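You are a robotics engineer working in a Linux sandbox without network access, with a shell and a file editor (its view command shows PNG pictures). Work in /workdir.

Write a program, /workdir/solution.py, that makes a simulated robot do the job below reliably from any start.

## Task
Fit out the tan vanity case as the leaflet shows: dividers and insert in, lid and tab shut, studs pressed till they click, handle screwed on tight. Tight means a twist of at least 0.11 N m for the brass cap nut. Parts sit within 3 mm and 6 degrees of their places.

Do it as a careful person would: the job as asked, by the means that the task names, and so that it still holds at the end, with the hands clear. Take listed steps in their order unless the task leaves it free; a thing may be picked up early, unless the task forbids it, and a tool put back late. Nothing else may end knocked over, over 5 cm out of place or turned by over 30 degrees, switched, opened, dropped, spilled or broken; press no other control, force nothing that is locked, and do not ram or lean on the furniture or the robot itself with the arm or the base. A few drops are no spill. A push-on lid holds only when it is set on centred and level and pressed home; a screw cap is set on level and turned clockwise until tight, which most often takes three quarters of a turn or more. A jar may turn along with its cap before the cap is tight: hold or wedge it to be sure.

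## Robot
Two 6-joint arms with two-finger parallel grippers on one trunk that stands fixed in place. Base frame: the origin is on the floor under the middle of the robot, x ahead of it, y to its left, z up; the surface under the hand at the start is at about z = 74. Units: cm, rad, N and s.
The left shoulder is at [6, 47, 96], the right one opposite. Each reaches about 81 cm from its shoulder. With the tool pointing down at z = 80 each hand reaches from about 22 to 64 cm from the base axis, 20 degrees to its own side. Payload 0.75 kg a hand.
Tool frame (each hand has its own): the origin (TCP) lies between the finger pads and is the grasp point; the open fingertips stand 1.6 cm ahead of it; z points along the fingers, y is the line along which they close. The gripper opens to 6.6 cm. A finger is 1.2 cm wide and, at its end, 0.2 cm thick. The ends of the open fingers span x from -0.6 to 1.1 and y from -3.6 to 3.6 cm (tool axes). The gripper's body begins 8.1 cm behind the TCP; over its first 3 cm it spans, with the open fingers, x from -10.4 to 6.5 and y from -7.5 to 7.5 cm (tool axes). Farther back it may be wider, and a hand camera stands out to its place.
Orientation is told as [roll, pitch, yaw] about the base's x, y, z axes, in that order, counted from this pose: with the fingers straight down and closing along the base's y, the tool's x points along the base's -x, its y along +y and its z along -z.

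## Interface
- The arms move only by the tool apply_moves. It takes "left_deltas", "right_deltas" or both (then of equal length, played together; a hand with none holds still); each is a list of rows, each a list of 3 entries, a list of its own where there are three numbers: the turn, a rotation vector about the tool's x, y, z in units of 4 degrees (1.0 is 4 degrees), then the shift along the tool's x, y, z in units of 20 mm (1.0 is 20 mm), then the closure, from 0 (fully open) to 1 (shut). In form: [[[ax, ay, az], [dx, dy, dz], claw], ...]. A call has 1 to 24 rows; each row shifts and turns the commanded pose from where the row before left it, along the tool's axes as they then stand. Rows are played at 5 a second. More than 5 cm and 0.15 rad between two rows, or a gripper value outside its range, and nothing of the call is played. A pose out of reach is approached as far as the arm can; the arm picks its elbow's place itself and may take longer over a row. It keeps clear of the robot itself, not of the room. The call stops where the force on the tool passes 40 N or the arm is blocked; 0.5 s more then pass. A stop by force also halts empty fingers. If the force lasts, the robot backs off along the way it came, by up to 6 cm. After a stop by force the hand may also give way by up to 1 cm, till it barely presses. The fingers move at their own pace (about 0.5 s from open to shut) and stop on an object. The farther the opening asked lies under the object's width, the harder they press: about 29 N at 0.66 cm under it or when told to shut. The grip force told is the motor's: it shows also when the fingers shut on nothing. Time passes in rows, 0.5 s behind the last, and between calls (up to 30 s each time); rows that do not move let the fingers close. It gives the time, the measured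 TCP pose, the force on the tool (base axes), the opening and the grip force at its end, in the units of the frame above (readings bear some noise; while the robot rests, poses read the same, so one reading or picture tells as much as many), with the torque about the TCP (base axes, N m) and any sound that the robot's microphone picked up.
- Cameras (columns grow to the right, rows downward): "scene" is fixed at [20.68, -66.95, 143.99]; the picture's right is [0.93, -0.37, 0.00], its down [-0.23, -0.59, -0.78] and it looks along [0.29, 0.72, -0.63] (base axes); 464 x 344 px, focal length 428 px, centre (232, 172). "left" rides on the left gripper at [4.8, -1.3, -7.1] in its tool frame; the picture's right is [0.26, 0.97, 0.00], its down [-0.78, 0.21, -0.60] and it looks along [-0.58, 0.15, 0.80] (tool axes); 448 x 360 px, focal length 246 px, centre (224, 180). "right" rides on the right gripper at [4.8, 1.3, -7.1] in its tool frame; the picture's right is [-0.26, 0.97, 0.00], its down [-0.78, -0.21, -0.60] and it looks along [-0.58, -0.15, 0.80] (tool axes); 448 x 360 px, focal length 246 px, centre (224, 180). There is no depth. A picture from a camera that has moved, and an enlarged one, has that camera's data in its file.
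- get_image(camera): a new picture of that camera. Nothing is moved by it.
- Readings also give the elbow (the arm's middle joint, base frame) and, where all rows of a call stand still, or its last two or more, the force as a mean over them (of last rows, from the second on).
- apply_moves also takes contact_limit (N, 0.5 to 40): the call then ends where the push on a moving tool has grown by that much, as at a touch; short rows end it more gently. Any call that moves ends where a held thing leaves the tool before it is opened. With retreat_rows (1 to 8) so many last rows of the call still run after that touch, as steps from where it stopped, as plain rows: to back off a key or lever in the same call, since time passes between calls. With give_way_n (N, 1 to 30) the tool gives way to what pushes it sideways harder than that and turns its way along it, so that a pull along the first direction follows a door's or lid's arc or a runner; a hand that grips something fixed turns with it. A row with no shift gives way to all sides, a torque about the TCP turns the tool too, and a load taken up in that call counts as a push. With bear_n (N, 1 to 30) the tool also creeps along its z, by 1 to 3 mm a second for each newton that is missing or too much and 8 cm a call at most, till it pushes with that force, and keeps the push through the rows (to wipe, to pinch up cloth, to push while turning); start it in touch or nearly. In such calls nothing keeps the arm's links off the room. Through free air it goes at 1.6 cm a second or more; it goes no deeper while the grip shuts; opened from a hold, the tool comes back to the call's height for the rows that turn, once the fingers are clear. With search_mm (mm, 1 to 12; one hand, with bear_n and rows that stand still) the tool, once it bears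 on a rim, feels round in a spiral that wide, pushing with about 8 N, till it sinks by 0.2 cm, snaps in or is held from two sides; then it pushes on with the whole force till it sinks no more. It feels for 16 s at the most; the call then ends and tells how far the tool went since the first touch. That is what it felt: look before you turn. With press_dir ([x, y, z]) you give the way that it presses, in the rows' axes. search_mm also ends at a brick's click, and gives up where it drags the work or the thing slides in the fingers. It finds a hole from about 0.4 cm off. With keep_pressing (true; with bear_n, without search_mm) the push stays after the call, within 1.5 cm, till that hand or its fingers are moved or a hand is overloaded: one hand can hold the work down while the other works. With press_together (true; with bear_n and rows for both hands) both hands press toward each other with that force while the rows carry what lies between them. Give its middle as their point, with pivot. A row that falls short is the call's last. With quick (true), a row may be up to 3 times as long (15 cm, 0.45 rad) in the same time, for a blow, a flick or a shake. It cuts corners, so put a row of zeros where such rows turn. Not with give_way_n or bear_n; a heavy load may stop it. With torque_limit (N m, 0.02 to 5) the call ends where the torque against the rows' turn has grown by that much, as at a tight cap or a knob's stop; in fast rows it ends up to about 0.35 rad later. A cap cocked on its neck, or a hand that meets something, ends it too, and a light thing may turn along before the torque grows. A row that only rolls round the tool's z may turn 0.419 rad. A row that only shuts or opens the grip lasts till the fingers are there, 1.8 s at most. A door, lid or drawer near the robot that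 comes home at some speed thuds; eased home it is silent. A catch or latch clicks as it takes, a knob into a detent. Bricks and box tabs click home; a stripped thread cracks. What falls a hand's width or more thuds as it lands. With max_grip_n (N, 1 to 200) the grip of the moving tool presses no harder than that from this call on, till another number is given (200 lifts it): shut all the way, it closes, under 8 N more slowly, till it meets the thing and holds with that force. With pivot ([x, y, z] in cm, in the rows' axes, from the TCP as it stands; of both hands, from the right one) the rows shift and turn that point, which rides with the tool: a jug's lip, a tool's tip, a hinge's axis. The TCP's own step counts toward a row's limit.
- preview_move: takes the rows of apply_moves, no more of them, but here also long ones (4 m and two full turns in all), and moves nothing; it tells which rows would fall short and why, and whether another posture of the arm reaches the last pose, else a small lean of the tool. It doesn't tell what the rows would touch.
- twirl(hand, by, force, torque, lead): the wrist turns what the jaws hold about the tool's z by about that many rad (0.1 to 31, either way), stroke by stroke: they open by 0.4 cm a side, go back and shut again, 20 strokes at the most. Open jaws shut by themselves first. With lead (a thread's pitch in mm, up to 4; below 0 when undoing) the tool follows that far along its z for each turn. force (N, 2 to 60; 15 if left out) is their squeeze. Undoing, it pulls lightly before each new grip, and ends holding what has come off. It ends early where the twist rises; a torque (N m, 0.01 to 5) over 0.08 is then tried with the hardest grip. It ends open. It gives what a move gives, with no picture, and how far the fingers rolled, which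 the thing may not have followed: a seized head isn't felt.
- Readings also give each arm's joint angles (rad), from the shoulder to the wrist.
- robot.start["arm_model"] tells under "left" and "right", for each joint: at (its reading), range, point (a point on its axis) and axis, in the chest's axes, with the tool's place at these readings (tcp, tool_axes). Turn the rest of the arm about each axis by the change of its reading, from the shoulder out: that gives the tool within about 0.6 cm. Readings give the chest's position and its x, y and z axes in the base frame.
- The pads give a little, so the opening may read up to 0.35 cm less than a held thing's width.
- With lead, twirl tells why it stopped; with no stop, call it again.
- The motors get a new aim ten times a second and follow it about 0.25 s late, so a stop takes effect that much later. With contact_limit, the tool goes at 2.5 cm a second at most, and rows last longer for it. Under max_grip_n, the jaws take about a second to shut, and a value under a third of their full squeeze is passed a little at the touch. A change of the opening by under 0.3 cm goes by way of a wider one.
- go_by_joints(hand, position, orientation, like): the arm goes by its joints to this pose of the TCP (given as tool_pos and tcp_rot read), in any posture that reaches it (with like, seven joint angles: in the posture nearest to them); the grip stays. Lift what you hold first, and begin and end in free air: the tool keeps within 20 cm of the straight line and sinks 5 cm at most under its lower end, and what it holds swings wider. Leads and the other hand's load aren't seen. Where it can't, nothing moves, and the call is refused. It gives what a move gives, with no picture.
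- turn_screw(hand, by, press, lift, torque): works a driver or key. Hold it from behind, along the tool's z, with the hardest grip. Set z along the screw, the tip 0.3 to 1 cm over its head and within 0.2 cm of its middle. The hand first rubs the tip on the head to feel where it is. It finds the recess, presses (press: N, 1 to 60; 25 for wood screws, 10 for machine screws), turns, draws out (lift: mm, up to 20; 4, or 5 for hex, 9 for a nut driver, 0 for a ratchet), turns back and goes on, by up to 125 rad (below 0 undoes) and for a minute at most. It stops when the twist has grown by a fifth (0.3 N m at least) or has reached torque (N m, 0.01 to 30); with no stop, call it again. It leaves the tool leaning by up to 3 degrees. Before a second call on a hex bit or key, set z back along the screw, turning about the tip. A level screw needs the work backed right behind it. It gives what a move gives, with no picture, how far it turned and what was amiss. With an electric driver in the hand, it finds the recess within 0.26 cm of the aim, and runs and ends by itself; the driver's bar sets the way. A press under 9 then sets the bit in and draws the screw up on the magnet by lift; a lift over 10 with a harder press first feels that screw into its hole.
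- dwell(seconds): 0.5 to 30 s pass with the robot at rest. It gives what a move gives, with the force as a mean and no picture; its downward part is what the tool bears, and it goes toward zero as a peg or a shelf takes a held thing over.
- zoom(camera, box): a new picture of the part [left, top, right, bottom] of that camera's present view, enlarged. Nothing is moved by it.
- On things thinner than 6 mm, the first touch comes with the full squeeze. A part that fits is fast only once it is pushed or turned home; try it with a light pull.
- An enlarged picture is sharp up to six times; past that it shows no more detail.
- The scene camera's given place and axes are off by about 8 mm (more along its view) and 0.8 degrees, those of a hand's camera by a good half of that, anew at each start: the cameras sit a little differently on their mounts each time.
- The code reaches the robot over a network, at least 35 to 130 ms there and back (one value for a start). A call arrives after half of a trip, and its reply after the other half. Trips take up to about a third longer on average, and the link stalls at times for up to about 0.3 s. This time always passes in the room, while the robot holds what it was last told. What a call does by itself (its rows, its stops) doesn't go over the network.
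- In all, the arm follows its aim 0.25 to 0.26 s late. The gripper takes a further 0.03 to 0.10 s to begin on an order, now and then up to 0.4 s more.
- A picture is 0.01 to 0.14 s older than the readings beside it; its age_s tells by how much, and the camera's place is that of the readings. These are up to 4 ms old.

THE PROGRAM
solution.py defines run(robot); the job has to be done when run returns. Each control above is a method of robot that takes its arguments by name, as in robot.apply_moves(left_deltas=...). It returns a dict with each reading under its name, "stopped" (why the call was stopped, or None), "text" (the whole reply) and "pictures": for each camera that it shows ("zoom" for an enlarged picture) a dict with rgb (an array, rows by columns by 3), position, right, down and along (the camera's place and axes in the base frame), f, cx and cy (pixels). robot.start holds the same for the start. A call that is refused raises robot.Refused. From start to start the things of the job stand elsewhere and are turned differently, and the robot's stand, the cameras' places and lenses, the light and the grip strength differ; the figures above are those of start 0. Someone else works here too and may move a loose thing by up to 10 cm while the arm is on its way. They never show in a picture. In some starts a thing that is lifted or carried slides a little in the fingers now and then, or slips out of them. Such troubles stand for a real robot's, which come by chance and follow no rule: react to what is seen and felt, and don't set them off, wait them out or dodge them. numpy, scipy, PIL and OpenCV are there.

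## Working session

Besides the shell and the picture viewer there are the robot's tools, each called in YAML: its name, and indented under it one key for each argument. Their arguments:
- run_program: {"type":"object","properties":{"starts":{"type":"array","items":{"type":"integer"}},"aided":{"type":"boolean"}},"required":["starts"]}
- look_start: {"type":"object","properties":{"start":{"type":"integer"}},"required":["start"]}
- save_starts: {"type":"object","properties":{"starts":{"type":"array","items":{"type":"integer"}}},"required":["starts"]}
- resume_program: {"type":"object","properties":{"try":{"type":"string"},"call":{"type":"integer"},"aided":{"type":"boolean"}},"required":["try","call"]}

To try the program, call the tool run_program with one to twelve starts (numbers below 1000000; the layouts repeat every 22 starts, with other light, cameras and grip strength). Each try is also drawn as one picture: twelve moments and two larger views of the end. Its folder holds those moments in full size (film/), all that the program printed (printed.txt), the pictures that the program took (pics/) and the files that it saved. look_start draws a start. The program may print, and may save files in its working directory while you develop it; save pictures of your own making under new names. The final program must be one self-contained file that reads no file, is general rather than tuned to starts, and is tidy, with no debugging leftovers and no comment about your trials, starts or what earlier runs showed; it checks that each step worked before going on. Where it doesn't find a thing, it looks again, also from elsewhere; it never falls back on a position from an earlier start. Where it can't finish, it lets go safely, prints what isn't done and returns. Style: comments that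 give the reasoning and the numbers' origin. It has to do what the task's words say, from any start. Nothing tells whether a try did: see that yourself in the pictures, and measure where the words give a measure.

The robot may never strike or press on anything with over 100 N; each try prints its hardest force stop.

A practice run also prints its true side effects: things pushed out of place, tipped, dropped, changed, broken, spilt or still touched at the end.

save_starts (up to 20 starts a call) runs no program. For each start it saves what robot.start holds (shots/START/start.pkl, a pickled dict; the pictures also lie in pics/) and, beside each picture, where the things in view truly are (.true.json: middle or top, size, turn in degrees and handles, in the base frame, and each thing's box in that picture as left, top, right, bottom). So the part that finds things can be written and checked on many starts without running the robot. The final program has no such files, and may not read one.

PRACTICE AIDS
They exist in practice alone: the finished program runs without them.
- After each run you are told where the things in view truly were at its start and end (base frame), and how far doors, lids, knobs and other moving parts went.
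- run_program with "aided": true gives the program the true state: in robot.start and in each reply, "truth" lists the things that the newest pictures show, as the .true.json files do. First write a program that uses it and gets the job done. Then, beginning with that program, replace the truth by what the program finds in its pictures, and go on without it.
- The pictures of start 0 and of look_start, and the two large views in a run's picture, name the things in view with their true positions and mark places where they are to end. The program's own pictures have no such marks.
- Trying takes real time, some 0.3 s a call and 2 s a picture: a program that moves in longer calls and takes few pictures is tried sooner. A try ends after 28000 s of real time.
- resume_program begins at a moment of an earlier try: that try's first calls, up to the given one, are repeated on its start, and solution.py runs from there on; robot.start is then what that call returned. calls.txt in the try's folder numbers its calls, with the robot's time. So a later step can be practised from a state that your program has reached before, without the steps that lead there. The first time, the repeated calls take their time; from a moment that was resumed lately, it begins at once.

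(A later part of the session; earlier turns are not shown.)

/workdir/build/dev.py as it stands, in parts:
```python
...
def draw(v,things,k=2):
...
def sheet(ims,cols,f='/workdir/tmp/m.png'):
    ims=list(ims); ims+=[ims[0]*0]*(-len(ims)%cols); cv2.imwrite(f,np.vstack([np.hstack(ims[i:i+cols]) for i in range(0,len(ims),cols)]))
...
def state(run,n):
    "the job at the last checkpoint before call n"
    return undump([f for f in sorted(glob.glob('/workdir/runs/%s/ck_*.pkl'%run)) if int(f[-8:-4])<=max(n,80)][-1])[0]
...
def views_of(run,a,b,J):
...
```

```bash
cd /workdir; cat src/65_sight.py
```

```text
# ---------------------------------------------------------------- keeping track of things

# Where the left hand takes its first pictures: x, y, heading, pitch and roll. They cover its half of the
# table from all sides and work every joint, which the calibration needs. The right hand mirrors them.
TOUR = [(30, 30, -20, 0, 0), (28, 38, 20, 10, 0), (40, 45, -30, 15, 10), (48, 42, -100, 10, 0), (50, 32, -140, 15, 0),
        (50, 20, -90, 5, 20), (47, 15, -160, 0, 0), (40, 15, -120, 10, 0), (36, 22, -70, 20, -15), (22, 25, -30, 10, 0),
        (22, 10, 0, 10, -10), (30, 8, -50, 0, 0), (44, 14, -20, 10, -25), (40, 0, 80, 10, -20), (30, -2, 50, 0, -10),
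        (25, 0, 20, 15, 0), (34, 18, 60, 15, 0), (30, 40, 0, 0, 0)]
ALOFT = TABLE + 28                    # fingertips this high clear the open lid's tab by 5 cm
LOW_ROOM = np.c_[ROOM[:, :2], [TABLE - 1, TABLE + 7]]
SEEN = 0.35                           # a thing that is there shows over half of its edges, a wrong guess a fifth
STILL = [0.3, 0.3, 0.08, 0.003, 0.003, 0.03]        # spread of a thing that stands on the table


def tour_stops(arm):
    s = np.sign(arm.shoulder[1])
    x, y, heading, pitch, roll = np.transpose(TOUR)
    R = rz(s * heading * DEG) @ ry(pitch * DEG) @ rx(s * roll * DEG) @ DOWN
    stops = arm.solve(pose(R, np.c_[x, s * y, np.full(len(x), ALOFT)]))
    return stops[~np.isnan(stops[:, 0])]


def kind_of(thing):
    return next((divider for divider, stood in STOOD.items() if thing.shape is stood), thing.shape)


class Watcher:
    """Finds the things of the job and keeps track of them."""

    def __init__(self, robot):
        self.arms = self.left, self.right = Arm(robot, "left"), Arm(robot, "right")
        self.bench, self.case, self.spots = Bench(), None, None
        self.fitted = {}              # the parts that are in place, with their poses in the case
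        self.placed = None            # a part and its seat, from when it is let go there till it is found to sit
        self.foreign = []             # brassy things that a close look showed not to be of the kit
        self.failed_grips = []        # fingertip poses at which the fingers did not get hold
        self.missed = {}              # for each kind of part, where one was last lost from sight

    def use(self, arm):
        """Only one arm works at a time; the other waits where its tour ends."""
        idle = self.right if arm is self.left else self.left
        rest = tour_stops(idle)[-1]
        if abs(idle.q - rest).max() > 0.15:
            idle.follow(self.bench.route(idle, rest))
        return arm

    def tour(self):
        """Pictures of the whole table, from above all that stands on it."""
        views = []
        for arm in self.arms:
            rise = max(ALOFT - arm.tip()[2, 3], 0) / arm.reach(arm.q)
            arm.follow(np.array([arm.q + rise * LIFT, tour_stops(arm)[-1]]))
        for arm in self.arms[::-1]:
            arm.opening = arm.opening if arm.load else WIDEST
            for q in tour_stops(arm):
                arm.follow(q[None])
                views.append(snap(arm))
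        return views

    def survey(self):
        views = self.tour()
        for arm in self.arms:
            arm.white = table_colour([view for view in views if view.arm is arm])
        self.spots = calibrate(self.arms, views)
        self.take_stock(views)

    def take_stock(self, views):
        things = self.bench.things = []
        for shape in (OPEN, INSERT, HANDLE, STOOD[LONG], STOOD[SHORT]):
            things += filter(None, [find([shape], views, things, ROOM if shape is OPEN else LOW_ROOM, (0,))])
        if not things or things[0].shape is not OPEN:
            raise Setback("the case was not found")
        self.case = things[0]
        self.level(views)
        self.bench.chart(views, self.spots)
        self.count_brass(views, LOW_ROOM)
        self.level(views)
        self.bench.chart(views, self.spots)

    def level(self, views):
        """Pictures alone can't tell the height and tilt of the whole scene. What stands upright on the
        table, on the stand's 6 mm base or on the 1 cm board does; the arms' footings are set by that."""
        sure = [thing for thing in self.bench.things if thing.quality > SEEN and tilt_of(thing.T) < 0.1] + [self.case]
        feet = np.array([moved(thing.T, [thing.shape.corners.min(0) * UP])[0] for thing in sure]) - TABLE * UP
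        middle, plane = feet.mean(0) * [1, 1, 0] + TABLE * UP, np.zeros(3)
        A = np.c_[np.ones(len(feet)), feet[:, 1] - middle[1], middle[0] - feet[:, 0]]
        brass, quality = np.transpose([(thing.shape in BRASSES, thing.quality) for thing in sure])
        # A foot is found to half a mm, and the calibration leaves the scene tilted by about 4 mrad.
        miss, weight, firmness = feet[:, 2], 1 - brass, np.diag([0.01, 150, 150])
        for leeway in np.geomspace(0.5, 0.1, 8):
            plane += np.linalg.solve(A.T @ (A * weight[:, None]) + firmness, A.T @ (weight * miss) - firmness @ plane)
            miss = feet[:, 2] - A @ plane
            miss -= brass * (miss > 0.5)
            weight = (quality / 0.6 / (1 + (miss / leeway) ** 2)) ** 2
        note("level", plane * [1, 1e3, 1e3], miss)
        fix = shift(*middle) @ twist(-np.r_[0, 0, plane, 0]) @ shift(*-middle)
        self.spots = moved(fix, self.spots)
        for arm in self.arms:
            arm.base = fix @ arm.base
        for view in views:
            view.camera = fix @ view.camera
        for thing in self.bench.things:
            thing.T = fix @ thing.T
        self.put_case(self.case.T)

    def loose(self, *kinds):
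        return [thing for thing in self.bench.others(*self.fitted, *self.foreign) if kind_of(thing) in kinds]

    def may_lie_at(self, spot):
        """A loose part rests on something. What is brassy on the case, other than on top of its shut lid, is
        one of the case's own fittings."""
        x, y, z = moved(inv(self.case.T), [spot])[0]
        if abs(x) < 9 and abs(y) < 5.5 or z > 3 and self.case.distance(spot[None]) < 2:
            return LID_TOP < z < LID_TOP + 5 and self.case.shape is not OPEN
        return min([z - 1] + [thing.distance(spot[None])[0] for thing in self.bench.things]) < 1.8

    def count_brass(self, views, box):
        """List anew the loose brass parts within a box."""
        old = [part for part in self.loose(*BRASSES)
               if inside(part.middle, box) and best_views(views, part.middle, self.bench.others(part))]
        things, tried = self.bench.others(*old), []
        self.bench.things = things
        for _ in range(2):            # of two parts that touch, the second shows once the first is known
            for spot in [*filter(self.may_lie_at, brass_spots(views, things, box))][:16] + [p.middle for p in old]:
                if all(norm(spot - other) > 1.2 for other in tried) and all(t.distance(spot[None]) > 0.2 for t in things):
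                    tried.append(spot)
                    rivals = [part for part in old if norm(part.middle - spot) < 1.2 and part not in things]
                    part = identify(spot, best_views(views, spot, things), things, rivals)
                    part.troubles = max([0] + [rival.troubles for rival in rivals])
                    # Within tall clutter it may be a picture on a leaflet, so it must fit better.
                    least = 0.3 if self.bench.height(spot[None]) < 6 else 0.55
                    if part.quality > least and all(thing.distance(part.middle[None]) > 0.2 for thing in things):
                        things.append(part)

    def put_case(self, T):
        """Note where the case is. It stands level, and takes along what is fitted."""
        self.case.T = pose(rz(yaw_of(T)), [*T[:2, 3], np.clip(T[2, 3], TABLE - 0.2, TABLE + 0.2)])
        for part, seat in self.fitted.items():
            part.T = self.case.T @ seat

    def case_shows(self, views, spread=STILL, reach=0.6):
        """Correct the case's pose by some views, unless it is not where it was."""
        before = self.case.T
        quality = fit(self.case, views, self.bench.things, spread, reach)
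        note("case", round(quality, 2), gap_between(before, self.case.T) * [10, 10, 10, 57, 57, 57], self.case)
        self.put_case(self.case.T if quality > SEEN else before)
        return quality > SEEN

    def glimpse(self, thing, count=2, width=None):
        """Views of a thing, or none if no arm gets any. The left arm, which does the fitting, takes them unless the
        thing is beyond its easy reach."""
        spans = [norm((thing.middle - arm.shoulder)[:2]) for arm in self.arms]
        for arm in [self.left] if self.left.load else self.arms[::1 if spans[0] < max(62, spans[1]) else -1]:
            try:
                return self.bench.inspect(self.use(arm), thing, count, width)
            except Setback as setback:
                print("looking: %s" % setback)
        return []

    def look_round(self, place):
        """Views and a box in which to search for something that is gone from a place."""
        place = np.r_[place[:2], TABLE + 2]
        return self.glimpse(Thing(INSERT, shift(*place)), 4, 60), np.c_[around(place, 22)[:, :2], ROOM[:, 2]]

    def find_case(self):
        """Measure where the case is. If it is gone, search nearby and then all over."""
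        looks = [lambda: self.look_round(self.case.middle)] + [lambda: (self.tour(), ROOM)] * (not self.left.load)
        while not self.case_shows(self.bench.inspect(self.use(self.left), self.case)):
            if not looks:
                raise Setback("the case was not found again")
            views, box = looks.pop(0)()
            found = find([self.case.shape], views, self.bench.others(self.case, *self.fitted), box, (0,))
            if found:
                # Once shut it looks much the same from behind, but a shove doesn't turn it right round.
                behind = self.case.shape is not OPEN and found.T[:2, 0] @ self.case.T[:2, 0] < 0
                self.put_case(found.T @ pose(rz(np.pi * behind)))

    def confirm(self, part):
        """Look closely at a loose part. Returns it as it is now, or None if no such part is there."""
        kind, place, others = kind_of(part), part.middle, self.bench.others(part)
        part.troubles += 1            # counts against it if it has to be looked at again
        views, trusted = self.glimpse(part), part.quality > 0.45
        lean = 0.03 if tilt_of(part.T) < 0.1 else 0.15
        part.quality = fit(part, views, others, [0.3, 0.3, 0.2, lean, lean, 0.05], 0.6)
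        note("confirm", round(part.quality, 2), part)
        if kind in (STUD, NUT) or kind is COLLAR and (part.quality < 0.55 or lean > 0.1):
            self.count_brass(views, around(place, 3.0))
            there = sorted((other for other in self.loose(*BRASSES) if norm(other.middle - place) < 3),
                           key=lambda other: norm(other.middle - place))
            note("there", [round(other.quality, 2) for other in there], *there)
            self.foreign += [other for other in there if other.quality < SEEN + 0.02]
            part = next((other for other in there if other.shape is kind and other not in self.foreign), None)
        elif part.quality < SEEN:
            self.bench.things, part = others, None
        if part is None and trusted:
            self.missed[kind] = place
        return part

    def search(self, kind, views, box):
        box = np.minimum(box, [999, 999, TABLE + 15])
        if kind in BRASSES:
            return self.count_brass(views, box)
        things = self.bench.things = self.bench.others(*self.loose(kind))
        things += filter(None, [find([kind, STOOD[kind]] if kind in STOOD else [kind], views, things, box)])

    def seek_missed(self):
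        """Look round for whatever has been lost from sight, so that nothing is set down on it."""
        for kind in list(self.missed):
            self.search(kind, *self.look_round(self.missed.pop(kind)))

    def locate(self, kind):
        """A loose part of a kind, freshly measured."""
        def merit(part):
            # One that strayed onto the case is in the way. One that has given trouble waits, as does one that
            # seems to lie on its side: other brass things pass for that most easily.
            astray = part.middle[2] > TABLE + 4 and self.case.distance(part.middle[None])[0] < 2.5
            return (min(part.quality, 0.55) - 0.002 * norm(part.middle - self.left.shoulder) + 0.5 * astray
                    - 0.1 * part.troubles - 0.15 * (0.3 < tilt_of(part.T) < 2.8))

        toured = False
        for _ in range(12):
            self.seek_missed()
            if self.loose(kind):
                part = self.confirm(max(self.loose(kind), key=merit))
                if part:
                    return part
            elif toured:
                break
            else:
                self.search(kind, self.tour(), ROOM)
                toured = True
        self.foreign = []             # one of them may have been misjudged
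        raise Setback("no loose %s was found" % NAMES[kind])
```

```bash
cd /workdir; cat src/70_hands.py; tools/o 044_start65 505 670
```

```text
# ---------------------------------------------------------------- taking hold and setting down

def pinches(places, headings, tilts, depth):
    """Fingertip poses in a part's frame that pinch it at places, with their tilts (degrees) about the line
    along which the fingers close. The tips go depth beyond the place; less when tilted, as a corner dips."""
    rows = list(itertools.product(places, headings, tilts))
    poses = [pose(rz(heading * DEG) @ ry(tilt * DEG) @ DOWN, place)
             @ shift(z=depth - 0.25 * abs(np.sin(tilt * DEG)) * (not 50 < abs(tilt) < 110))
             for place, heading, tilt in rows]
    return np.array(poses)


def askew(G, place, angles):
    """Grips turned about the x axis through a place, by each of the angles (degrees)."""
    return np.vstack([pose(rx(angle * DEG), place) @ shift(*np.negative(place)) @ G for angle in angles])


ALL_ROUND = range(0, 360, 30)
SLANTS = (0, -10, 10, -20, 20, -30, 30, -40, 40)
ANY_SLANT = SLANTS + tuple(s * tilt for s in (-1, 1) for tilt in (45, 55, 65, 90, 115, 130, 140, 150, 170))
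# For each part: its width between the fingers and the ways to pinch it. Dividers are held a little off
# their middle: the long one has its notch there, and the short one then shows its end to the camera.
GRIPS = {
    LONG: (0.4, pinches([(x, 0, 3.3) for x in (-1.2, 1.2)], (0, 180), SLANTS, 0.5)),
    SHORT: (0.4, np.vstack([pinches([(-s, 0, 3.3)], [90 - 90 * s], SLANTS, 0.5) for s in (-1, 1)])),
    INSERT: (1.32, pinches([(0, y, 1.9) for y in (0, -1.3, 1.3)], (90, 270), SLANTS + (-50, 50), 0.6)),
    # The handle's strap can also be pinched from the side, where it is far off, hemmed in or fallen over.
    HANDLE: (1.52, np.vstack([pinches([(0, 0, 2.65)], (0, 180), SLANTS, 0.55),
                              askew(pinches([(0, 0, 2.7)], (0, 180), (0, -20, 20), 0.75), (0, 0, 2.7),
                                    np.outer((20, 35, 45, 55, 90), (1, -1)).ravel())])),
    STUD: (1.38, pinches([(0, 0, 1.1)], ALL_ROUND, ANY_SLANT, 0.25)),
    COLLAR: (2.8, pinches([(0, 0, 0.42)], ALL_ROUND, SLANTS + (-48, 48), 0.25)),
    # A nut that is to be spun must sit on the last joint's axis, which misses the fingertips' middle.
    NUT: (1.76, np.vstack([pinches([(0, 0, 0.7)], ALL_ROUND, [0], 0.35) @ shift(0.28),
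                           pinches([(0, 0, 0.7)], ALL_ROUND, ANY_SLANT[1:], 0.45)])),
}
# Trials for a held part: how far it has sunk and swung, the spreads of both, and a handicap.
HOLD_TRIALS = [(0, 0, 0.08, 0.02, 0), (0, 0, 0.4, 0.03, 0.04), (0, 0, 0.4, 0.2, 0.08), (0.7, 0, 0.4, 0.1, 0.07),
               (0.2, -0.6, 0.3, 0.2, 0.12), (0.2, 0.6, 0.3, 0.2, 0.12)]
# The leans at which a tipped part may be let go, and their costs. The others right themselves from a good
# lean; a stud on its pin does not. Beyond 114 degrees a stud rolls onto its head.
LEANS = {STUD: {0: 0, 90: 9, 105: 10, 165: 45}, NUT: {0: 0, 12: 0.5, 22: 1.5, 90: 9}, COLLAR: {0: 0, 20: 1},
         HANDLE: {0: 0, 35: 1, -35: 1}, INSERT: {0: 0, 25: 1, -25: 1}}
HOVER = 3.5                           # how far the fingertips stand back before they close in, and after


def likenesses(kind):
    """The turns that leave a part as it is."""
    return pose(rz(np.array(ALL_ROUND if kind in BRASSES else [0, 180]) * DEG))


def resting(kind, lean):
    """The pose of a part that touches the ground under it, tipped by so many degrees."""
    R = (ry if kind in BRASSES else rx)(lean * DEG)
    return pose(R, -(kind.corners @ R[2]).min() * UP)


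def from_above(T, kind):
    """Whether the fingers point well down. On a small part, both tips must also be at about the same height."""
    return (T[..., 2, 2] < -0.52) & ((abs(T[..., 2, 1]) < 0.3) | (kind not in BRASSES))


def turned_to(T, way):
    """The pose of a round part, turned about its axis till its y points as nearly as can be a given way."""
    x, y, _ = way @ T[:3, :3]
    return T @ pose(rz(np.arctan2(-x, y)))


class Handler(Watcher):
    """Picks parts up, carries them and sets them down."""

    def visit(self, arm, T, opening, things, rise):
        """The effort of having the fingertips at each pose T, of coming in along the fingers and of rising."""
        cost = self.bench.effort(arm, T, opening, things)
        for aside in (T @ shift(z=-HOVER), shift(z=rise) @ T):
            able = np.isfinite(cost)
            cost[able] += self.bench.effort(arm, aside[able], opening, things) / 2 if able.any() else 0
        return cost

    def grips(self, arm, part, things):
        """The ways to take hold of a part as it lies, the best first: costs, poses in its frame, and openings."""
        kind = kind_of(part)
        # A collar is the same either way up. So is a divider but for its notch, and it can't fall right over.
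        if kind in (COLLAR, LONG, SHORT) and part.T[2, 2] < -0.3 * (kind is not COLLAR):
            part.T = part.T @ pose(rx(np.pi), 2 * kind.middle)
        if kind in BRASSES and 0.2 < tilt_of(part.T) < 2.9:
            part.T = turned_to(part.T, np.cross(UP, part.T[:3, 2]))
        width, G = GRIPS[kind]
        if kind in (STUD, NUT) and abs(part.T[2, 2]) < 0.4:           # on its side, it can also be pinched askew
            G = askew(G, kind.pieces[0].middle, (0, 25, -25, 48, -48))
        G = G[from_above(part.T @ G, kind)]
        rise = 3.0 if kind in STOOD else 2.0
        wide, narrow = [self.visit(arm, part.T @ G, width + room, things, rise) for room in (1.8, 0.7)]
        cost = np.minimum(wide, narrow + 0.7) + (tilt_of(part.T @ G @ pose(DOWN)) / 0.6) ** 2 + 6 * abs(G[:, 2, 1])
        for T in self.failed_grips:
            cost += 8 * (norm(gap_between(T, part.T @ G) * [1, 1, 1, 3, 3, 3]) < 2) if len(G) else 0
        best = np.argsort(cost)[:np.isfinite(cost).sum()]
        return cost[best], G[best], width + np.where(wide < narrow + 0.7, 1.8, 0.7)[best]

    def plan(self, arm, part, targets, extra=0.0, things=None, most_tilt=np.pi):
        """The easiest way for an arm to bring a part to one of the target poses, each with an extra
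        cost: its cost, the grip, the opening and the target."""
        cost, G, openings = self.grips(arm, part, self.bench.others(part))
        # A round part may arrive spun any way. Counted from the side that the hand comes from, many grips are alike.
        spins = pose(rz(-np.arctan2(G[:, 1, 2], G[:, 0, 2] + 1e-6) * (part.shape in BRASSES)))
        keep = np.unique((spins @ G).round(3) + 0.0, return_index=True, axis=0)[1]
        keep = keep[tilt_of(G[keep] @ pose(DOWN)) < most_tilt]
        if not len(keep) or not len(targets):
            return np.inf, None, None, None
        T = targets @ (spins @ G)[keep, None]
        rough = cost[keep, None] + np.where(from_above(T, part.shape), (tilt_of(T @ pose(DOWN)) / 0.4) ** 2, np.inf) + extra
        pairs = np.unravel_index(np.argsort(rough + strain(arm.solve(T)), axis=None)[:400], rough.shape)
        total = rough[pairs] + self.visit(arm, T[pairs], GRIPS[kind_of(part)][0] + 0.8,
                                          self.bench.others(part) + (things or []), 2.5)
        grip, target = keep[pairs[0][total.argmin()]], pairs[1][total.argmin()]
        return total.min(), G[grip], openings[grip], targets[target] @ spins[grip]

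    def pick(self, arm, part, G, opening, width):
        """Take hold of a part. The last picture shows whether it is still where it was."""
        self.use(arm).opening = min(opening + 2.5, WIDEST)
        self.bench.go(arm, part.T @ G @ shift(z=-HOVER))
        before, view = part.T, snap(arm, (part.T @ G)[:3, 3], 5 * part.shape.radius + 2)
        quality = fit(part, [view], self.bench.things, [0.15, 0.15, 0.05, 0.01, 0.01, 0.01], 0.4)
        note("hover", round(quality, 2), gap_between(before, part.T) * [10, 10, 10, 57, 57, 57], part)
        if quality < max(0.25, part.quality / 2) or norm((part.T - before)[:3, 3]) > 0.45:
            if part is not self.case:
                self.missed[kind_of(part)] = part.middle
            raise Setback("the %s is not where it was" % NAMES[kind_of(part)])
        arm.grip(opening)
        arm.glide(part.T @ G @ shift(z=-0.5), 0.8)
        arm.settle(part.T @ G, 0.07, 5)
        gap = arm.grip(0)
        note("grip", gap)
        skew = abs(G[2, 1])           # the pads give by up to 0.35 cm, and a part pinched askew may turn
        if not max(width - 0.4 - 1.1 * skew, 0.12) < gap < width + 0.2 + 0.6 * skew:
            self.failed_grips.append(part.T @ G)
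            raise Setback("the fingers shut to %.2f cm, not on the %s" % (gap, NAMES[kind_of(part)]))
        if part.shape in STOOD.values():
            self.bench.things.append(Thing(SEAT, part.T))
        # The closing fingers centre the part and square it to their faces.
        x, _, z, _, pitch, _ = gap_between(np.eye(4), inv(arm.tip()) @ part.T @ G)
        arm.load, arm.hold, part.shape = part, pose(ry(pitch), [x, 0, z]) @ inv(G), kind_of(part)

    def lift(self, arm, part, G, opening):
        self.pick(arm, part, G, opening, GRIPS[kind_of(part)][0])
        arm.glide(shift(z=3.0 if part.shape in STOOD else 2.0) @ arm.tip())

    def check_hold(self, arm, view):
        """Measure how the part sits in the fingers. It can slide along their faces and turn between them.
        The farther a trial strays from what was believed, the better it must fit the picture."""
        part, tip = arm.load, view.camera @ inv(arm.mount) @ arm.fingers
        start = turned_to(tip @ arm.hold, tip[:3, 1]) if part.shape in BRASSES else tip @ arm.hold
        across, results = abs(tip[:3, 1] @ start[:3, :3]) > 0.7, [(0.2, start)]
        for sunk, swung, slide, swing, handicap in HOLD_TRIALS:
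            part.T = tip @ pose(ry(swung), sunk * UP) @ inv(tip) @ start
            spread = np.r_[np.where(across, 0.04, slide), np.where(across, swing, 0.012)]
            if part.shape is INSERT:  # its roll looks the same all along, so the picture can't tell a shift that way
                spread[1] = 0.03
            quality = fit(part, [view], self.bench.things, spread, 0.25 + slide)
            if part.shape in BRASSES:                   # a dome fits well at any lean that hides the rest of the part
                quality -= min(0.6 * tilt_of(inv(start) @ part.T), 0.12)
            results.append((quality - handicap, part.T))
        _, part.T = max(results, key=lambda result: result[0])
        note("hold", np.array([r[0] for r in results[1:]]), gap_between(inv(tip) @ start, inv(tip) @ part.T)[[0, 2, 4]] * [10, 10, 57], part)
        arm.hold = inv(tip) @ part.T

    def let_go(self, arm):
        """Open a little and draw back along the fingers. A finger that lies under the part must drop well clear."""
        if arm.load:
            arm.load.T, arm.load = arm.tip() @ arm.hold, None
        arm.press(0, 2)               # so that a push that is left doesn't make the hand jump
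        arm.grip(min(arm.gap + 1.0 + 3 * abs(arm.tip()[2, 1]), WIDEST))
        arm.glide(arm.tip() @ shift(z=-HOVER), 0.7)

    def free_places(self, part, things):
        """Poses in which a part can be left on the bare table for the left hand, and their costs."""
        places = np.mgrid[20:60:2.0, -14:52:2.0, TABLE:TABLE + 1].reshape(3, -1).T
        kind = kind_of(part)
        T = pose(rz(np.arange(0, 1 if kind in BRASSES else 180, 30) * DEG), places[:, None]).reshape(-1, 4, 4)
        cost = 2 * strain(self.left.solve(pose(DOWN, T[:, :3, 3] + UP))) + 0.03 * norm(T[:, :3, 3] - part.middle)
        skin = moved(T, kind.skin)
        room = np.min([self.bench.bareness(skin)] + [thing.distance(skin + up * UP, 6.0) + up / 6 for up in (0, 12)
                                                     for thing in self.bench.others(part) + things], (0, 2))
        cost += np.where(room > 1, 0.15 * (6 - np.minimum(room, 6)) ** 2, np.inf)
        return T, cost

    def relay(self, part, things=()):
        """Move a loose part to where the left hand can take it well, clear also of the further things. The hand
        can lean by 45 degrees either way, so a part on its side is stood up, and one on its head is laid down.
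        Where there is no room for that, it is only moved."""
        kind, things = kind_of(part), list(things)
        places, costs = self.free_places(part, things)
        leans = LEANS[kind] if kind in LEANS and tilt_of(part.T) > 0.3 else {0: 0}
        # Besides the best places some poorer ones are tried, for a hand that must come in aslant.
        plans, ranks = [], np.unique(np.geomspace(1, len(places) / 5, 40).astype(int)) - 1
        for arm in self.arms:
            reach = np.maximum(norm((places[:, :3, 3] - arm.shoulder)[:, :2]) - 53, 0)
            best = np.argsort(costs + (reach / 5) ** 2)[ranks]
            targets, extras = [], []
            for lean, price in leans.items():
                T = (places[best, None] @ likenesses(kind)).reshape(-1, 4, 4)
                targets.append(T @ resting(kind, lean))
                extras.append(np.repeat(costs[best], len(T) // len(best)) + price)
                if lean > 45:         # there must be room for the slanting grip that comes next
                    rest, G = resting(kind, 90 * round(lean / 90)), GRIPS[kind][1]
                    G = G[from_above(rest @ G, kind) & (abs(tilt_of(rest) - tilt_of(G @ pose(DOWN)) - 45 * DEG) < 0.1)]
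                    extras[-1] += self.visit(self.left, T[:, None] @ rest @ G[:4], 3.0,
                                             self.bench.others(part) + things, 2.0).min(1)
            plans.append((arm, *self.plan(arm, part, np.vstack(targets), np.concatenate(extras), things)))
        arm, cost, G, opening, target = min(plans, key=lambda plan: plan[1])
        if np.isinf(cost):
            raise Setback("neither hand can take the %s" % NAMES[kind])
        note("relay", arm.name, cost, target[:3, 3], tilt_of(target) / DEG, tilt_of(G @ pose(DOWN)) / DEG)
        self.lift(arm, part, G, opening)
        self.set_down(arm, target)
        part.troubles = 0

    def set_down(self, arm, target):
        self.bench.go(arm, shift(z=2.5) @ target @ inv(arm.hold))
        self.check_hold(arm, snap(arm, arm.tip()[:3, 3], 5 * arm.load.shape.radius))
        if arm.load.shape in BRASSES:
            target = turned_to(target, (arm.tip() @ arm.hold)[:3, 1])
        T = target @ inv(arm.hold)
        arm.glide(shift(z=0.5) @ T)
        arm.dip(T, 0.1)
        self.let_go(arm)

    def put_aside(self, arm):
        """Stand what a hand holds on the bare table."""
        places, costs = self.free_places(arm.load, [])
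        best = np.argsort(costs)[:30]
        T = places[best, None] @ likenesses(arm.load.shape)
        cost = self.visit(arm, T @ inv(arm.hold), arm.gap + 1, self.bench.others(arm.load), 2.5) + costs[best, None]
        self.set_down(arm, T.reshape(-1, 4, 4)[cost.argmin()])

    def fetch(self, kind, seats, most_tilt=np.pi):
        """Get a part into the left hand, held so that it can be brought to one of the poses in the case."""
        for patience in (5, 9, 16, 30):                 # an awkward grip is put up with if relaying didn't help
            part = self.locate(kind)
            cost, G, opening, _ = self.plan(self.left, part, self.case.T @ seats, most_tilt=most_tilt)
            note("fetch", cost, G is not None and tilt_of(G @ pose(DOWN)) / DEG)
            patience += 12 * (kind not in BRASSES) + 30 * (kind in STOOD)                # dividers can't stand alone
            if cost < patience and abs(G[2, 1]) < 0.1:
                return self.lift(self.left, part, G, opening)
            self.relay(part)
        raise Setback("the %s can't be taken as it must be held" % NAMES[kind])
#507 855s settle 3 [0.36 -0.55 0.96 -0.33 0.33 0.23]
#508 856s grip 0.49
#512 864s hold [0.19 0.26 0.23 0.16 0.08 0.02] [-2.48 -0.44 1.19] Ha[32.42 13.87 78.05] y151.8 t1
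#515 867s dip 2 0.49 [0.12 0.25 0 -0.68 -0.19 -0.08]
#523 880s confirm 0.03 Ha[32.55 14.23 75.64] y147.7 t1
#535 905s confirm 0.58 Ha[35.82 14.91 74.99] y-36.4 t100
#535 905s fetch inf False
the handle: neither hand can take the handle
#539 912s confirm 0.59 Ha[35.87 14.92 75.04] y-36.3 t100
#539 912s fetch inf 90.00
#539 912s relay left 18.87 [32 14 74.74] 35.00 90.00
#542 918s hover 0.54 [-0.06 -0.43 0.05 -0.07 0.13 -0.34] Ha[35.86 14.88 75.05] y-36.7 t100
#545 922s settle 1 [-0.09 -0.16 0.83 0.03 -0.01 -0.09]
#546 923s grip 0.49
#550 935s hold [0.38 0.31 0.34 0.31 0.23 0.05] [0.08 -0.05 0.11] Ha[32.56 14.76 78.45] y150.2 t35
#556 941s dip 5 0.70 [0.24 0.48 0.15 -0.21 -0.32 -0.08]
#565 956s confirm 0.04 Ha[32.49 14.72 75.97] y143.2 t28
#578 981s confirm 0.67 Ha[33.27 11.16 75.05] y113.6 t101
#578 981s fetch inf 90.00
#578 981s relay left 17.94 [32 14 74.74] 35.00 90.00
#580 985s hover 0.57 [-0.19 0.68 0.25 0.03 -0.1 0.16] Ha[33.25 11.23 75.08] y113.8 t101
#585 991s settle 3 [0.34 0.72 0.8 -0.1 -0.49 0.18]
#586 992s grip 0.49
#590 999s hold [0.39 0.36 0.35 0.35 0.27 0.06] [0.25 -0.01 0.1] Ha[32.4 14.77 78.49] y150.1 t35
#592 1002s dip 1 0.42 [-0.14 -0.23 0 -0.66 -0.12 -0.1]
#600 1016s confirm 0.04 Ha[32.3 14.53 75.87] y151.7 t38
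#613 1043s confirm 0.42 Ha[35.14 14.18 78.08] y-44.7 t0
#613 1043s fetch 0.00 0.00
#615 1046s hover 0.49 [-1.29 -0.79 -0.02 0.68 -0.62 1.13] Ha[35 14.08 78.08] y-43.6 t1
#620 1051s settle 3 [-0.68 -0.3 -0.62 0.11 0.12 0.04]
#621 1053s grip 0.00
the handle: the fingers shut to 0.00 cm, not on the handle
#628 1062s confirm 0.44 Ha[35.13 14.16 78.04] y-44.7 t1
#628 1062s fetch 3.99 20.00
#628 1062s relay left 4.26 [34 10 74] 0.00 20.00
#631 1074s hover 0.37 [-0.61 -0.45 -0.06 0.03 0.05 -0.09] Ha[35.07 14.12 78.04] y-44.8 t1
#635 1078s settle 2 [-0.02 0.58 -1.08 0.2 -0.19 -0.12]
#636 1079s grip 0.00
the handle: the fingers shut to 0.00 cm, not on the handle
#643 1089s confirm 0.43 Ha[35.09 14.13 78.04] y-44.7 t0
#643 1089s fetch 4.39 20.00
#643 1089s relay left 4.66 [34 10 74] 0.00 20.00
#646 1098s hover 0.34 [0.69 0.63 -0.12 0.07 -0.02 0.39] Ha[35.16 14.19 78.03] y-44.3 t0
#649 1102s settle 1 [-0.35 0.13 -0.88 0.13 0.3 -0.07]
#650 1103s grip 0.00
the handle: the fingers shut to 0.00 cm, not on the handle
#657 1114s confirm 0.45 Ha[35.14 14.19 78.07] y-44.7 t0
#657 1114s fetch 7.78 39.67
#657 1114s relay left 8.04 [34 10 74] 0.00 39.67
#659 1118s hover 0.26 [-0.09 -0.1 -0.06 0.05 0.13 0.02] Ha[35.13 14.18 78.07] y-44.6 t0
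#663 1122s settle 2 [0.61 0.33 -0.75 0.07 -0.03 0.13]
#664 1123s grip 0.00
the handle: the fingers shut to 0.00 cm, not on the handle
#664 1123s FAILED the handle
#664 1123s ===== end cpu 109
#668 1130s end cpu 109
```

```bash
cd /workdir; tools/o 044_start65 480 512; cd build; python - <<'E'
from dev import *
run='044_start65'
J=state(run,500)
V=views_of(run,496,616,J)
print([v.n for v in V])
W=[v for v in V if v.n in (498,499,500,501,502,503,512,521,523,550,563,565,590,598,600,611,613,615)]
sheet([draw(v,[],1) for v in W],4)
E
```

```text
#483 821s hold [0.49 0.45 0.41 0.41 0.1 0.37] [-0.34 -0.47 -0.43] C[42.26 25.66 86.89] y113.8 t0
#483 821s case 0.64 [-0.53 0.66 -0.01 -0.03 -0.01 -0.04] Ca[48.33 26.99 77.86] y-156.2 t0
#486 825s dip 2 0.43 [-0.07 0.19 0 -0.24 -0.27 0.01]
#487 826s peck -0.55 [-1.13 0.72 -5.49 0.56 0.76 0.06] [-1.3, 0.9, 2.4]
#489 828s worked -0.12 [-0.24 -0.12 -1.18 0.02 0.09 0.08] [0.2, 0.4, 10.5]
#496 839s case 0.60 [-0.05 0.26 0.02 0.05 -0.12 -0.05] Ca[48.32 27.01 77.86] y-156.3 t0
#496 839s sits [0.66 0.66] [-0.96 0.52 0.03] 0.41 C[42.83 24.49 83.52] y113.9 t0
#496 839s ===== 13 the handle cpu 92
#500 845s confirm 0.71 Ha[64.02 3.14 75.57] y63.1 t0
#500 845s fetch 18.87 55.00
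#500 845s relay left 16.61 [32 14 74] 0.00 55.00
#502 850s hover 0.63 [0.05 0.65 0.06 0.16 -0.58 0.45] Ha[64.01 3.21 75.57] y63.5 t1
#507 855s settle 3 [0.36 -0.55 0.96 -0.33 0.33 0.23]
#508 856s grip 0.49
#512 864s hold [0.19 0.26 0.23 0.16 0.08 0.02] [-2.48 -0.44 1.19] Ha[32.42 13.87 78.05] y151.8 t1
[496, 498, 500, 502, 512, 521, 523, 525, 527, 529, 531, 533, 535, 537, 539, 542, 550, 562, 565, 567, 569, 572, 574, 576, 578, 580, 590, 598, 600, 602, 604, 607, 609, 611, 613, 615]
```

View /workdir/tmp/m.png

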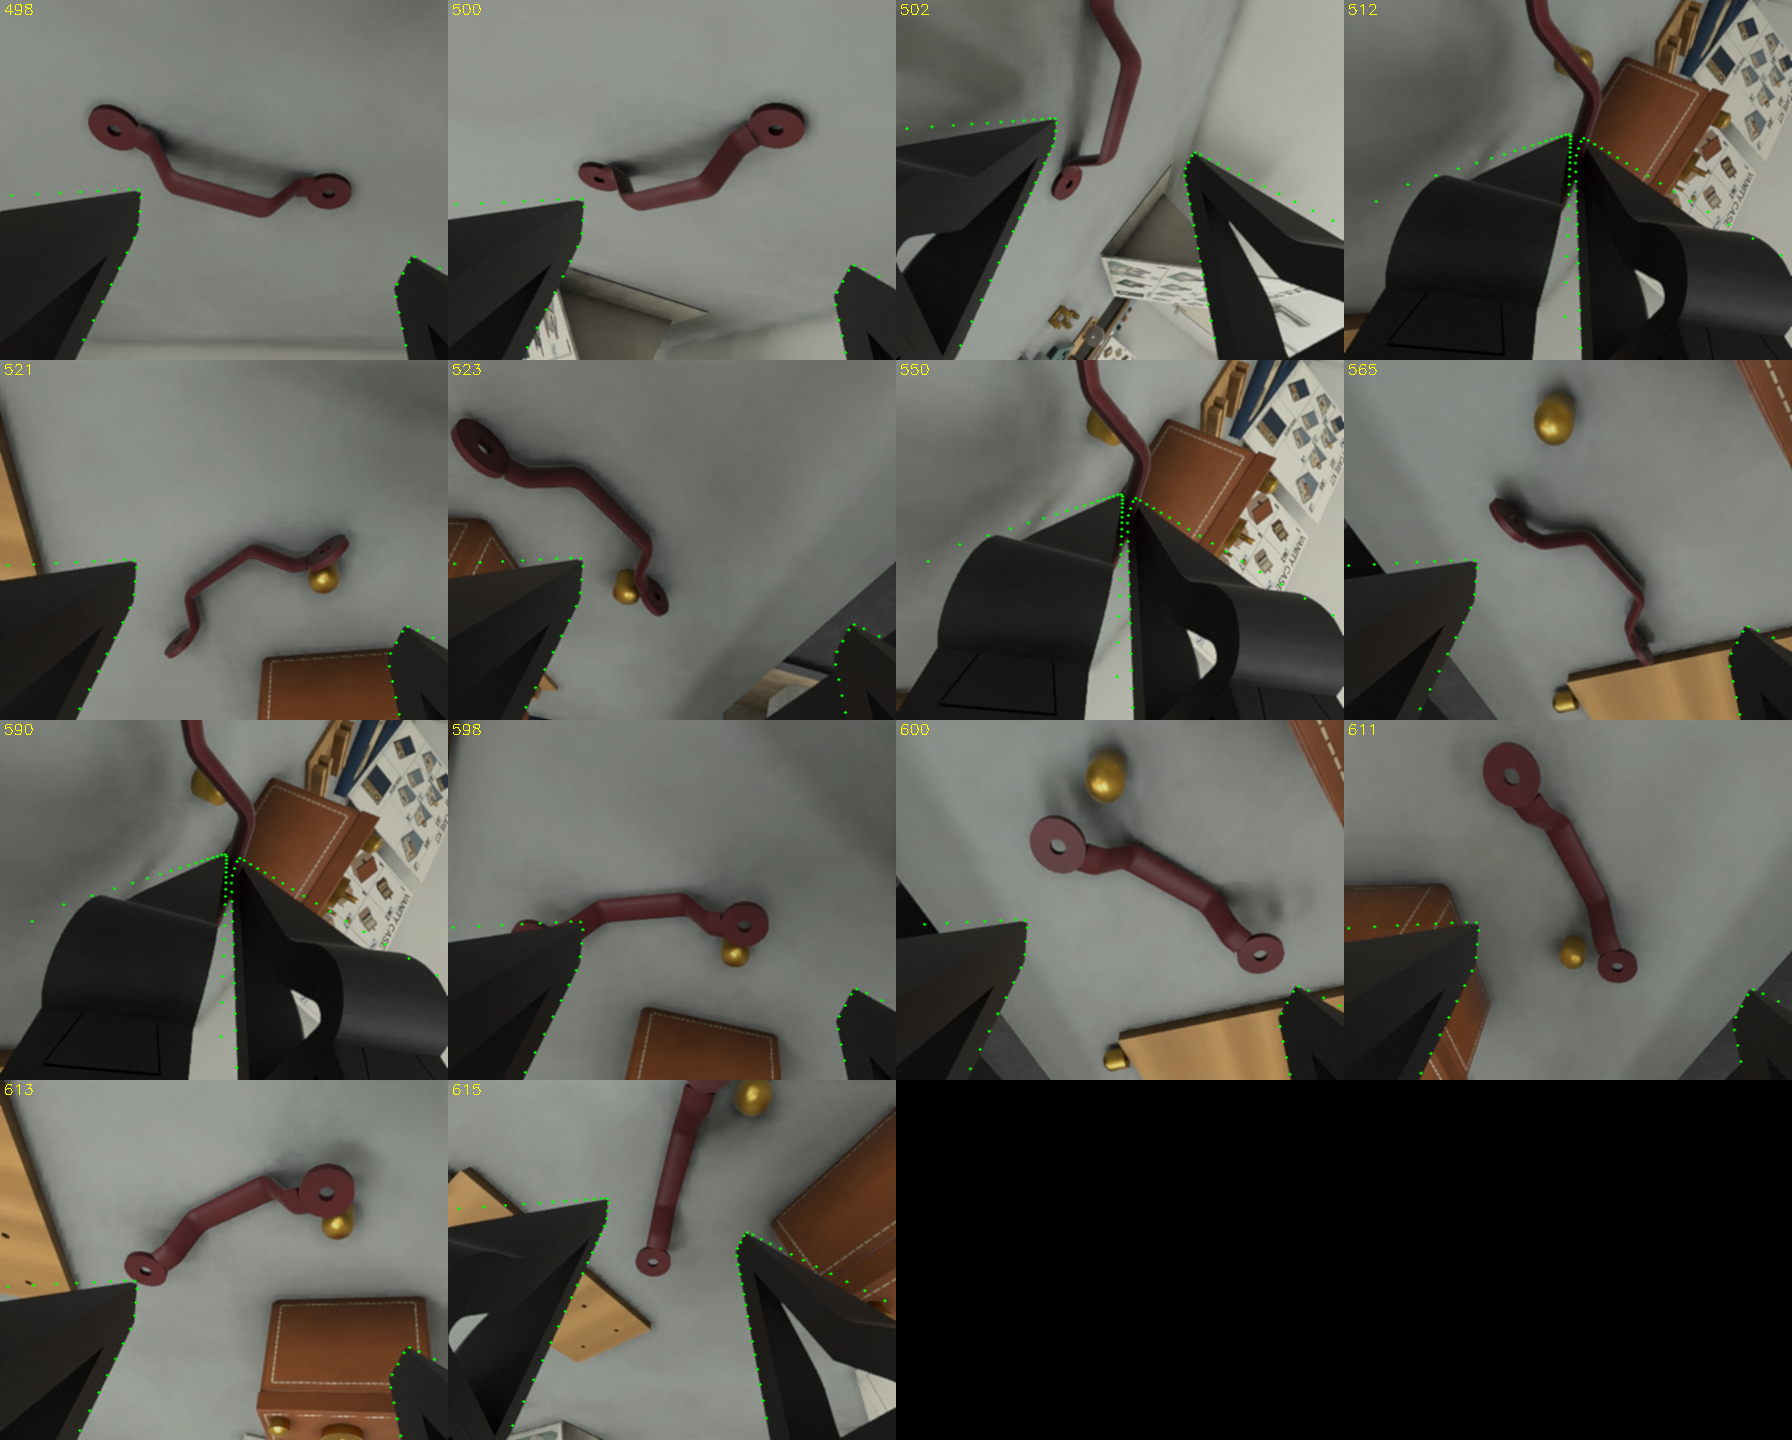

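```bash
cd /workdir; cat build/harness.py tools/dev tools/tr.py; grep -A12 "===== 13" runs/033_start21/out.txt | cut -c1-150
```

```text
"""Development wrapper: logs calls, compares estimates with the truth, saves checkpoints."""
import pickle,sys,traceback,time,os
import numpy as np, lib
from lib import *
def _reg():
    r={k:v for k,v in vars(lib).items() if isinstance(v,lib.Shape)}; r.update({'STOOD%d'%i:v for i,v in enumerate(lib.STOOD.values())}); return r
def dump(o,f):
    ids={id(v):k for k,v in _reg().items()}
    class P(pickle.Pickler):
        def persistent_id(s,x): return 'robot' if isinstance(x,Log) else ids.get(id(x))
    with open(f,'wb') as h: P(h).dump(o)
def undump(f,robot=None):
    r=_reg(); r['robot']=robot
    class U(pickle.Unpickler):
        def persistent_load(s,k): return r[k]
    return U(open(f,'rb')).load()
LET={STUD:'S',NUT:'N',COLLAR:'C',LONG:'Lo',SHORT:'Sh',INSERT:'In',HANDLE:'Ha',OPEN:'Ca',AJAR:'Ca',SHUT:'Ca'}
TRUE={'S':('corner stud',.85),'N':('cap nut',1),'C':('collar',.35),'Lo':('long divider',2.2),'Sh':('short divider',2.2),'In':('insert',1.3),'Ha':('leather handle',1.5),'Ca':('vanity case',3.9)}
class Log:
    def __init__(s, robot):
        s.robot = robot; s.start = robot.start; s.Refused = robot.Refused; s.n0=0
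        s.log = [('start', {}, s.strip(robot.start))]; s.truth=robot.start.get('truth'); s.t=0
    def strip(s, r):
        r = dict(r); r['pictures'] = {k: {a: b for a, b in v.items() if a != 'rgb'} for k, v in r.get('pictures', {}).items()}
        return r
    def __getattr__(s, n):
        if n.startswith('__'): raise AttributeError(n)
        def f(**k):
            r = getattr(s.robot, n)(**k); s.log.append((n, k, s.strip(r))); s.truth=r.get('truth') or s.truth; s.t=r.get('time',s.t)
            if r.get('stopped') or r.get('heard'): s.note('!!',r.get('stopped') or '',r.get('heard') or '')
            return r
        return f
    def fmt(s,a):
        if isinstance(a,lib.Thing):
            k=LET.get(kind_of(a),'?'); n,h=TRUE.get(k,('??',0)); c=moved(a.T,[[0,0,h]])[0]; o='%s%s y%.1f t%.0f'%(k,s.fmt(c),yaw_of(a.T)/DEG,tilt_of(a.T)/DEG)
            l=[t for t in s.truth or [] if t['name'].endswith(n)]
            if l:
                t=min(l,key=lambda t:norm(c-t['centre'])); o+=' (true %s y%s t%s)'%(s.fmt(np.array(t['centre'])),t.get('yaw',''),t.get('tilt',''))
            return o
        if isinstance(a,np.ndarray): return '['+' '.join(('%.2f'%x).rstrip('0').rstrip('.') for x in a.ravel())+']'
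        return '%.2f'%a if isinstance(a,float) else str(a)
    def note(s,*a): print('#%d %.0fs'%(s.n0+len(s.log)-1,s.t),*map(s.fmt,a))
def main(robot,body):
    L=Log(robot); out=sys.stdout; sys.stdout=open('out.txt','w',buffering=1); lib.note=L.note
    def checkpoint(job,tag):
        n=L.n0+len(L.log)-1; dump((job,L.start),'ck_%04d.pkl'%n); L.note('=====',tag,'cpu %.0f'%time.process_time()); pickle.dump(L.log,open('log.pkl','wb'))
    lib.checkpoint=checkpoint
    ch=lib.Handler.check_hold
    def check_hold(job,arm,view):
        dump((view,job.bench.things,L.truth,job.case),'hold_%04d.pkl'%(L.n0+len(L.log)-1)); return ch(job,arm,view)
    lib.Handler.check_hold=check_hold
    try: body(L)
    except Exception: print(traceback.format_exc()[-1800:])
    finally: L.note('end cpu %.0f'%time.process_time()); pickle.dump(L.log,open('log.pkl','wb')); sys.stdout=out
def resume(L,f):
    job,L.start=undump(f,L); L.n0=int(f[-8:-4]); job.__dict__.setdefault("failed_grips",[]); job.__dict__.setdefault("missed",{}); return job
def job(robot,skip=(),only=None,ck=None,first=None,last=None,tries=3,go_on=True,pre=None,post=None):
    lib.cv2.setNumThreads(1)
    def body(L):
        if ck:
            f=ck
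            if not isinstance(ck,str):   # several candidates: the one whose arm stands as this robot's
                q=np.array(robot.start['left_joint angles'])[JOINTS]; f=min(ck,key=lambda f:abs(undump('/workdir/runs/'+f)[0].left.q-q).max())
            J=resume(L,'/workdir/runs/'+f); k0=J.at if first is None else first
        else: J=lib.Job(L); k0=0
        if pre: pre(J)
        for k,(name,step) in enumerate(J.steps()):
            if k<k0 or k in skip or (last is not None and k>last): continue
            J.at=k
            if k: lib.checkpoint(J,'%d %s'%(k,name))
            if not J.attempt(name,step,tries):
                L.note('FAILED',name)
                if k in (0,1,5) or not go_on: break
                if not J.attempt('hands',lambda again:J.empty_hands(),2): break
        J.at=99; lib.checkpoint(J,'end'); J.attempt('hands',lambda again:J.empty_hands(),2)
        if post: post(J,L)
    main(robot,body)

def leftovers(J,L):
    for k,p in enumerate(J.loose(*BRASSES)[:3]):
        if p in J.bench.things and p.middle[1]<-10 and tilt_of(p.T)>.5:
            views=J.bench.inspect(J.use(J.nearer(p.middle)),p); dump((views,J.bench.things,p,L.truth),'left_%d.pkl'%k)

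def drops(poses,kind=INSERT):
    "drop the part at poses in the case's frame, and fetch it again each time"
    def post(J,L):
        arm=J.left; seats=pose(p=RELEASES.get(kind,LID_TOP)*UP)@likenesses(kind)
        for x,y,z,yaw in poses:
            def step(again):
                if again: J.find_case()
                if not arm.load: J.fetch(kind,seats)
                T=J.case.T@pose(rz(yaw*DEG),[x,y,z])@likenesses(kind)@inv(arm.hold)
                J.bench.go(arm,T[np.nan_to_num(abs(arm.solve(T)-arm.q).max(1),nan=9).argmin()])
            lib.checkpoint(J,'drop %s'%[x,y,z,yaw])
            if not J.attempt('drop',step,4): return
            arm.grip(3.0); arm.play(np.array([arm.aim]*2)) if hasattr(arm,'aim') and 0 else None; arm.grip(0); L.note('dropped',arm.gap); J.recover()
            J.attempt('case',lambda again:J.find_case(),2)
        lib.checkpoint(J,'last'); J.attempt('insert',partial(J.fit_inside,INSERT),4)
    return post
#!/bin/bash
# freeze the library and write a development solution.py:  tools/dev "<python expr options>"
cd /workdir; tools/mk; d=/workdir/frozen/$(date +%H%M%S); mkdir -p $d; cp build/lib.py build/harness.py $d/
cat > solution.py <<F
import os,sys
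for k in ('OMP_NUM_THREADS','OPENBLAS_NUM_THREADS','MKL_NUM_THREADS'): os.environ[k]='1'
sys.path.insert(0,'$d')
import harness
S=int(os.getcwd().split("start")[-1].split("_")[0]) if "start" in os.getcwd() else -1
def run(robot): harness.job(robot,$1)
F
python -c "import ast;ast.parse(open('build/lib.py').read())" && python -m pyflakes build/lib.py 2>/dev/null | grep -v "'note'"
echo $d
# truth of a named thing per call: tr.py RUN name a b [offset]
import pickle,sys
run,name,a,b=sys.argv[1:5]; n0=int(sys.argv[5]) if len(sys.argv)>5 else 0
log=pickle.load(open('/workdir/runs/%s/log.pkl'%run,'rb'))
for i,(n,k,r) in enumerate(log):
    if int(a)<=i+n0<=int(b) and n=='apply_moves':
        h='left' if 'left_deltas' in k else 'right'
        print(i+n0,r[h+'_tool_pos'],r[h+'_opening'],[(t['centre'],t.get('yaw'),t.get('tilt')) for t in r.get('truth') or [] if name in t['name']])
#487 774s ===== 13 the handle cpu 70
#491 779s confirm 0.70 Ha[64.06 3.12 75.52] y63.0 t0
#491 779s fetch inf False
the handle: neither hand can take the handle
#495 784s confirm 0.71 Ha[64.05 3.11 75.52] y63.0 t0
#495 784s fetch inf False
the handle: neither hand can take the handle
#499 790s confirm 0.70 Ha[64.05 3.12 75.51] y63.1 t0
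#499 790s fetch inf False
the handle: neither hand can take the handle
#503 795s confirm 0.70 Ha[64.04 3.09 75.53] y63.0 t0
#503 795s fetch inf False
the handle: neither hand can take the handle
```

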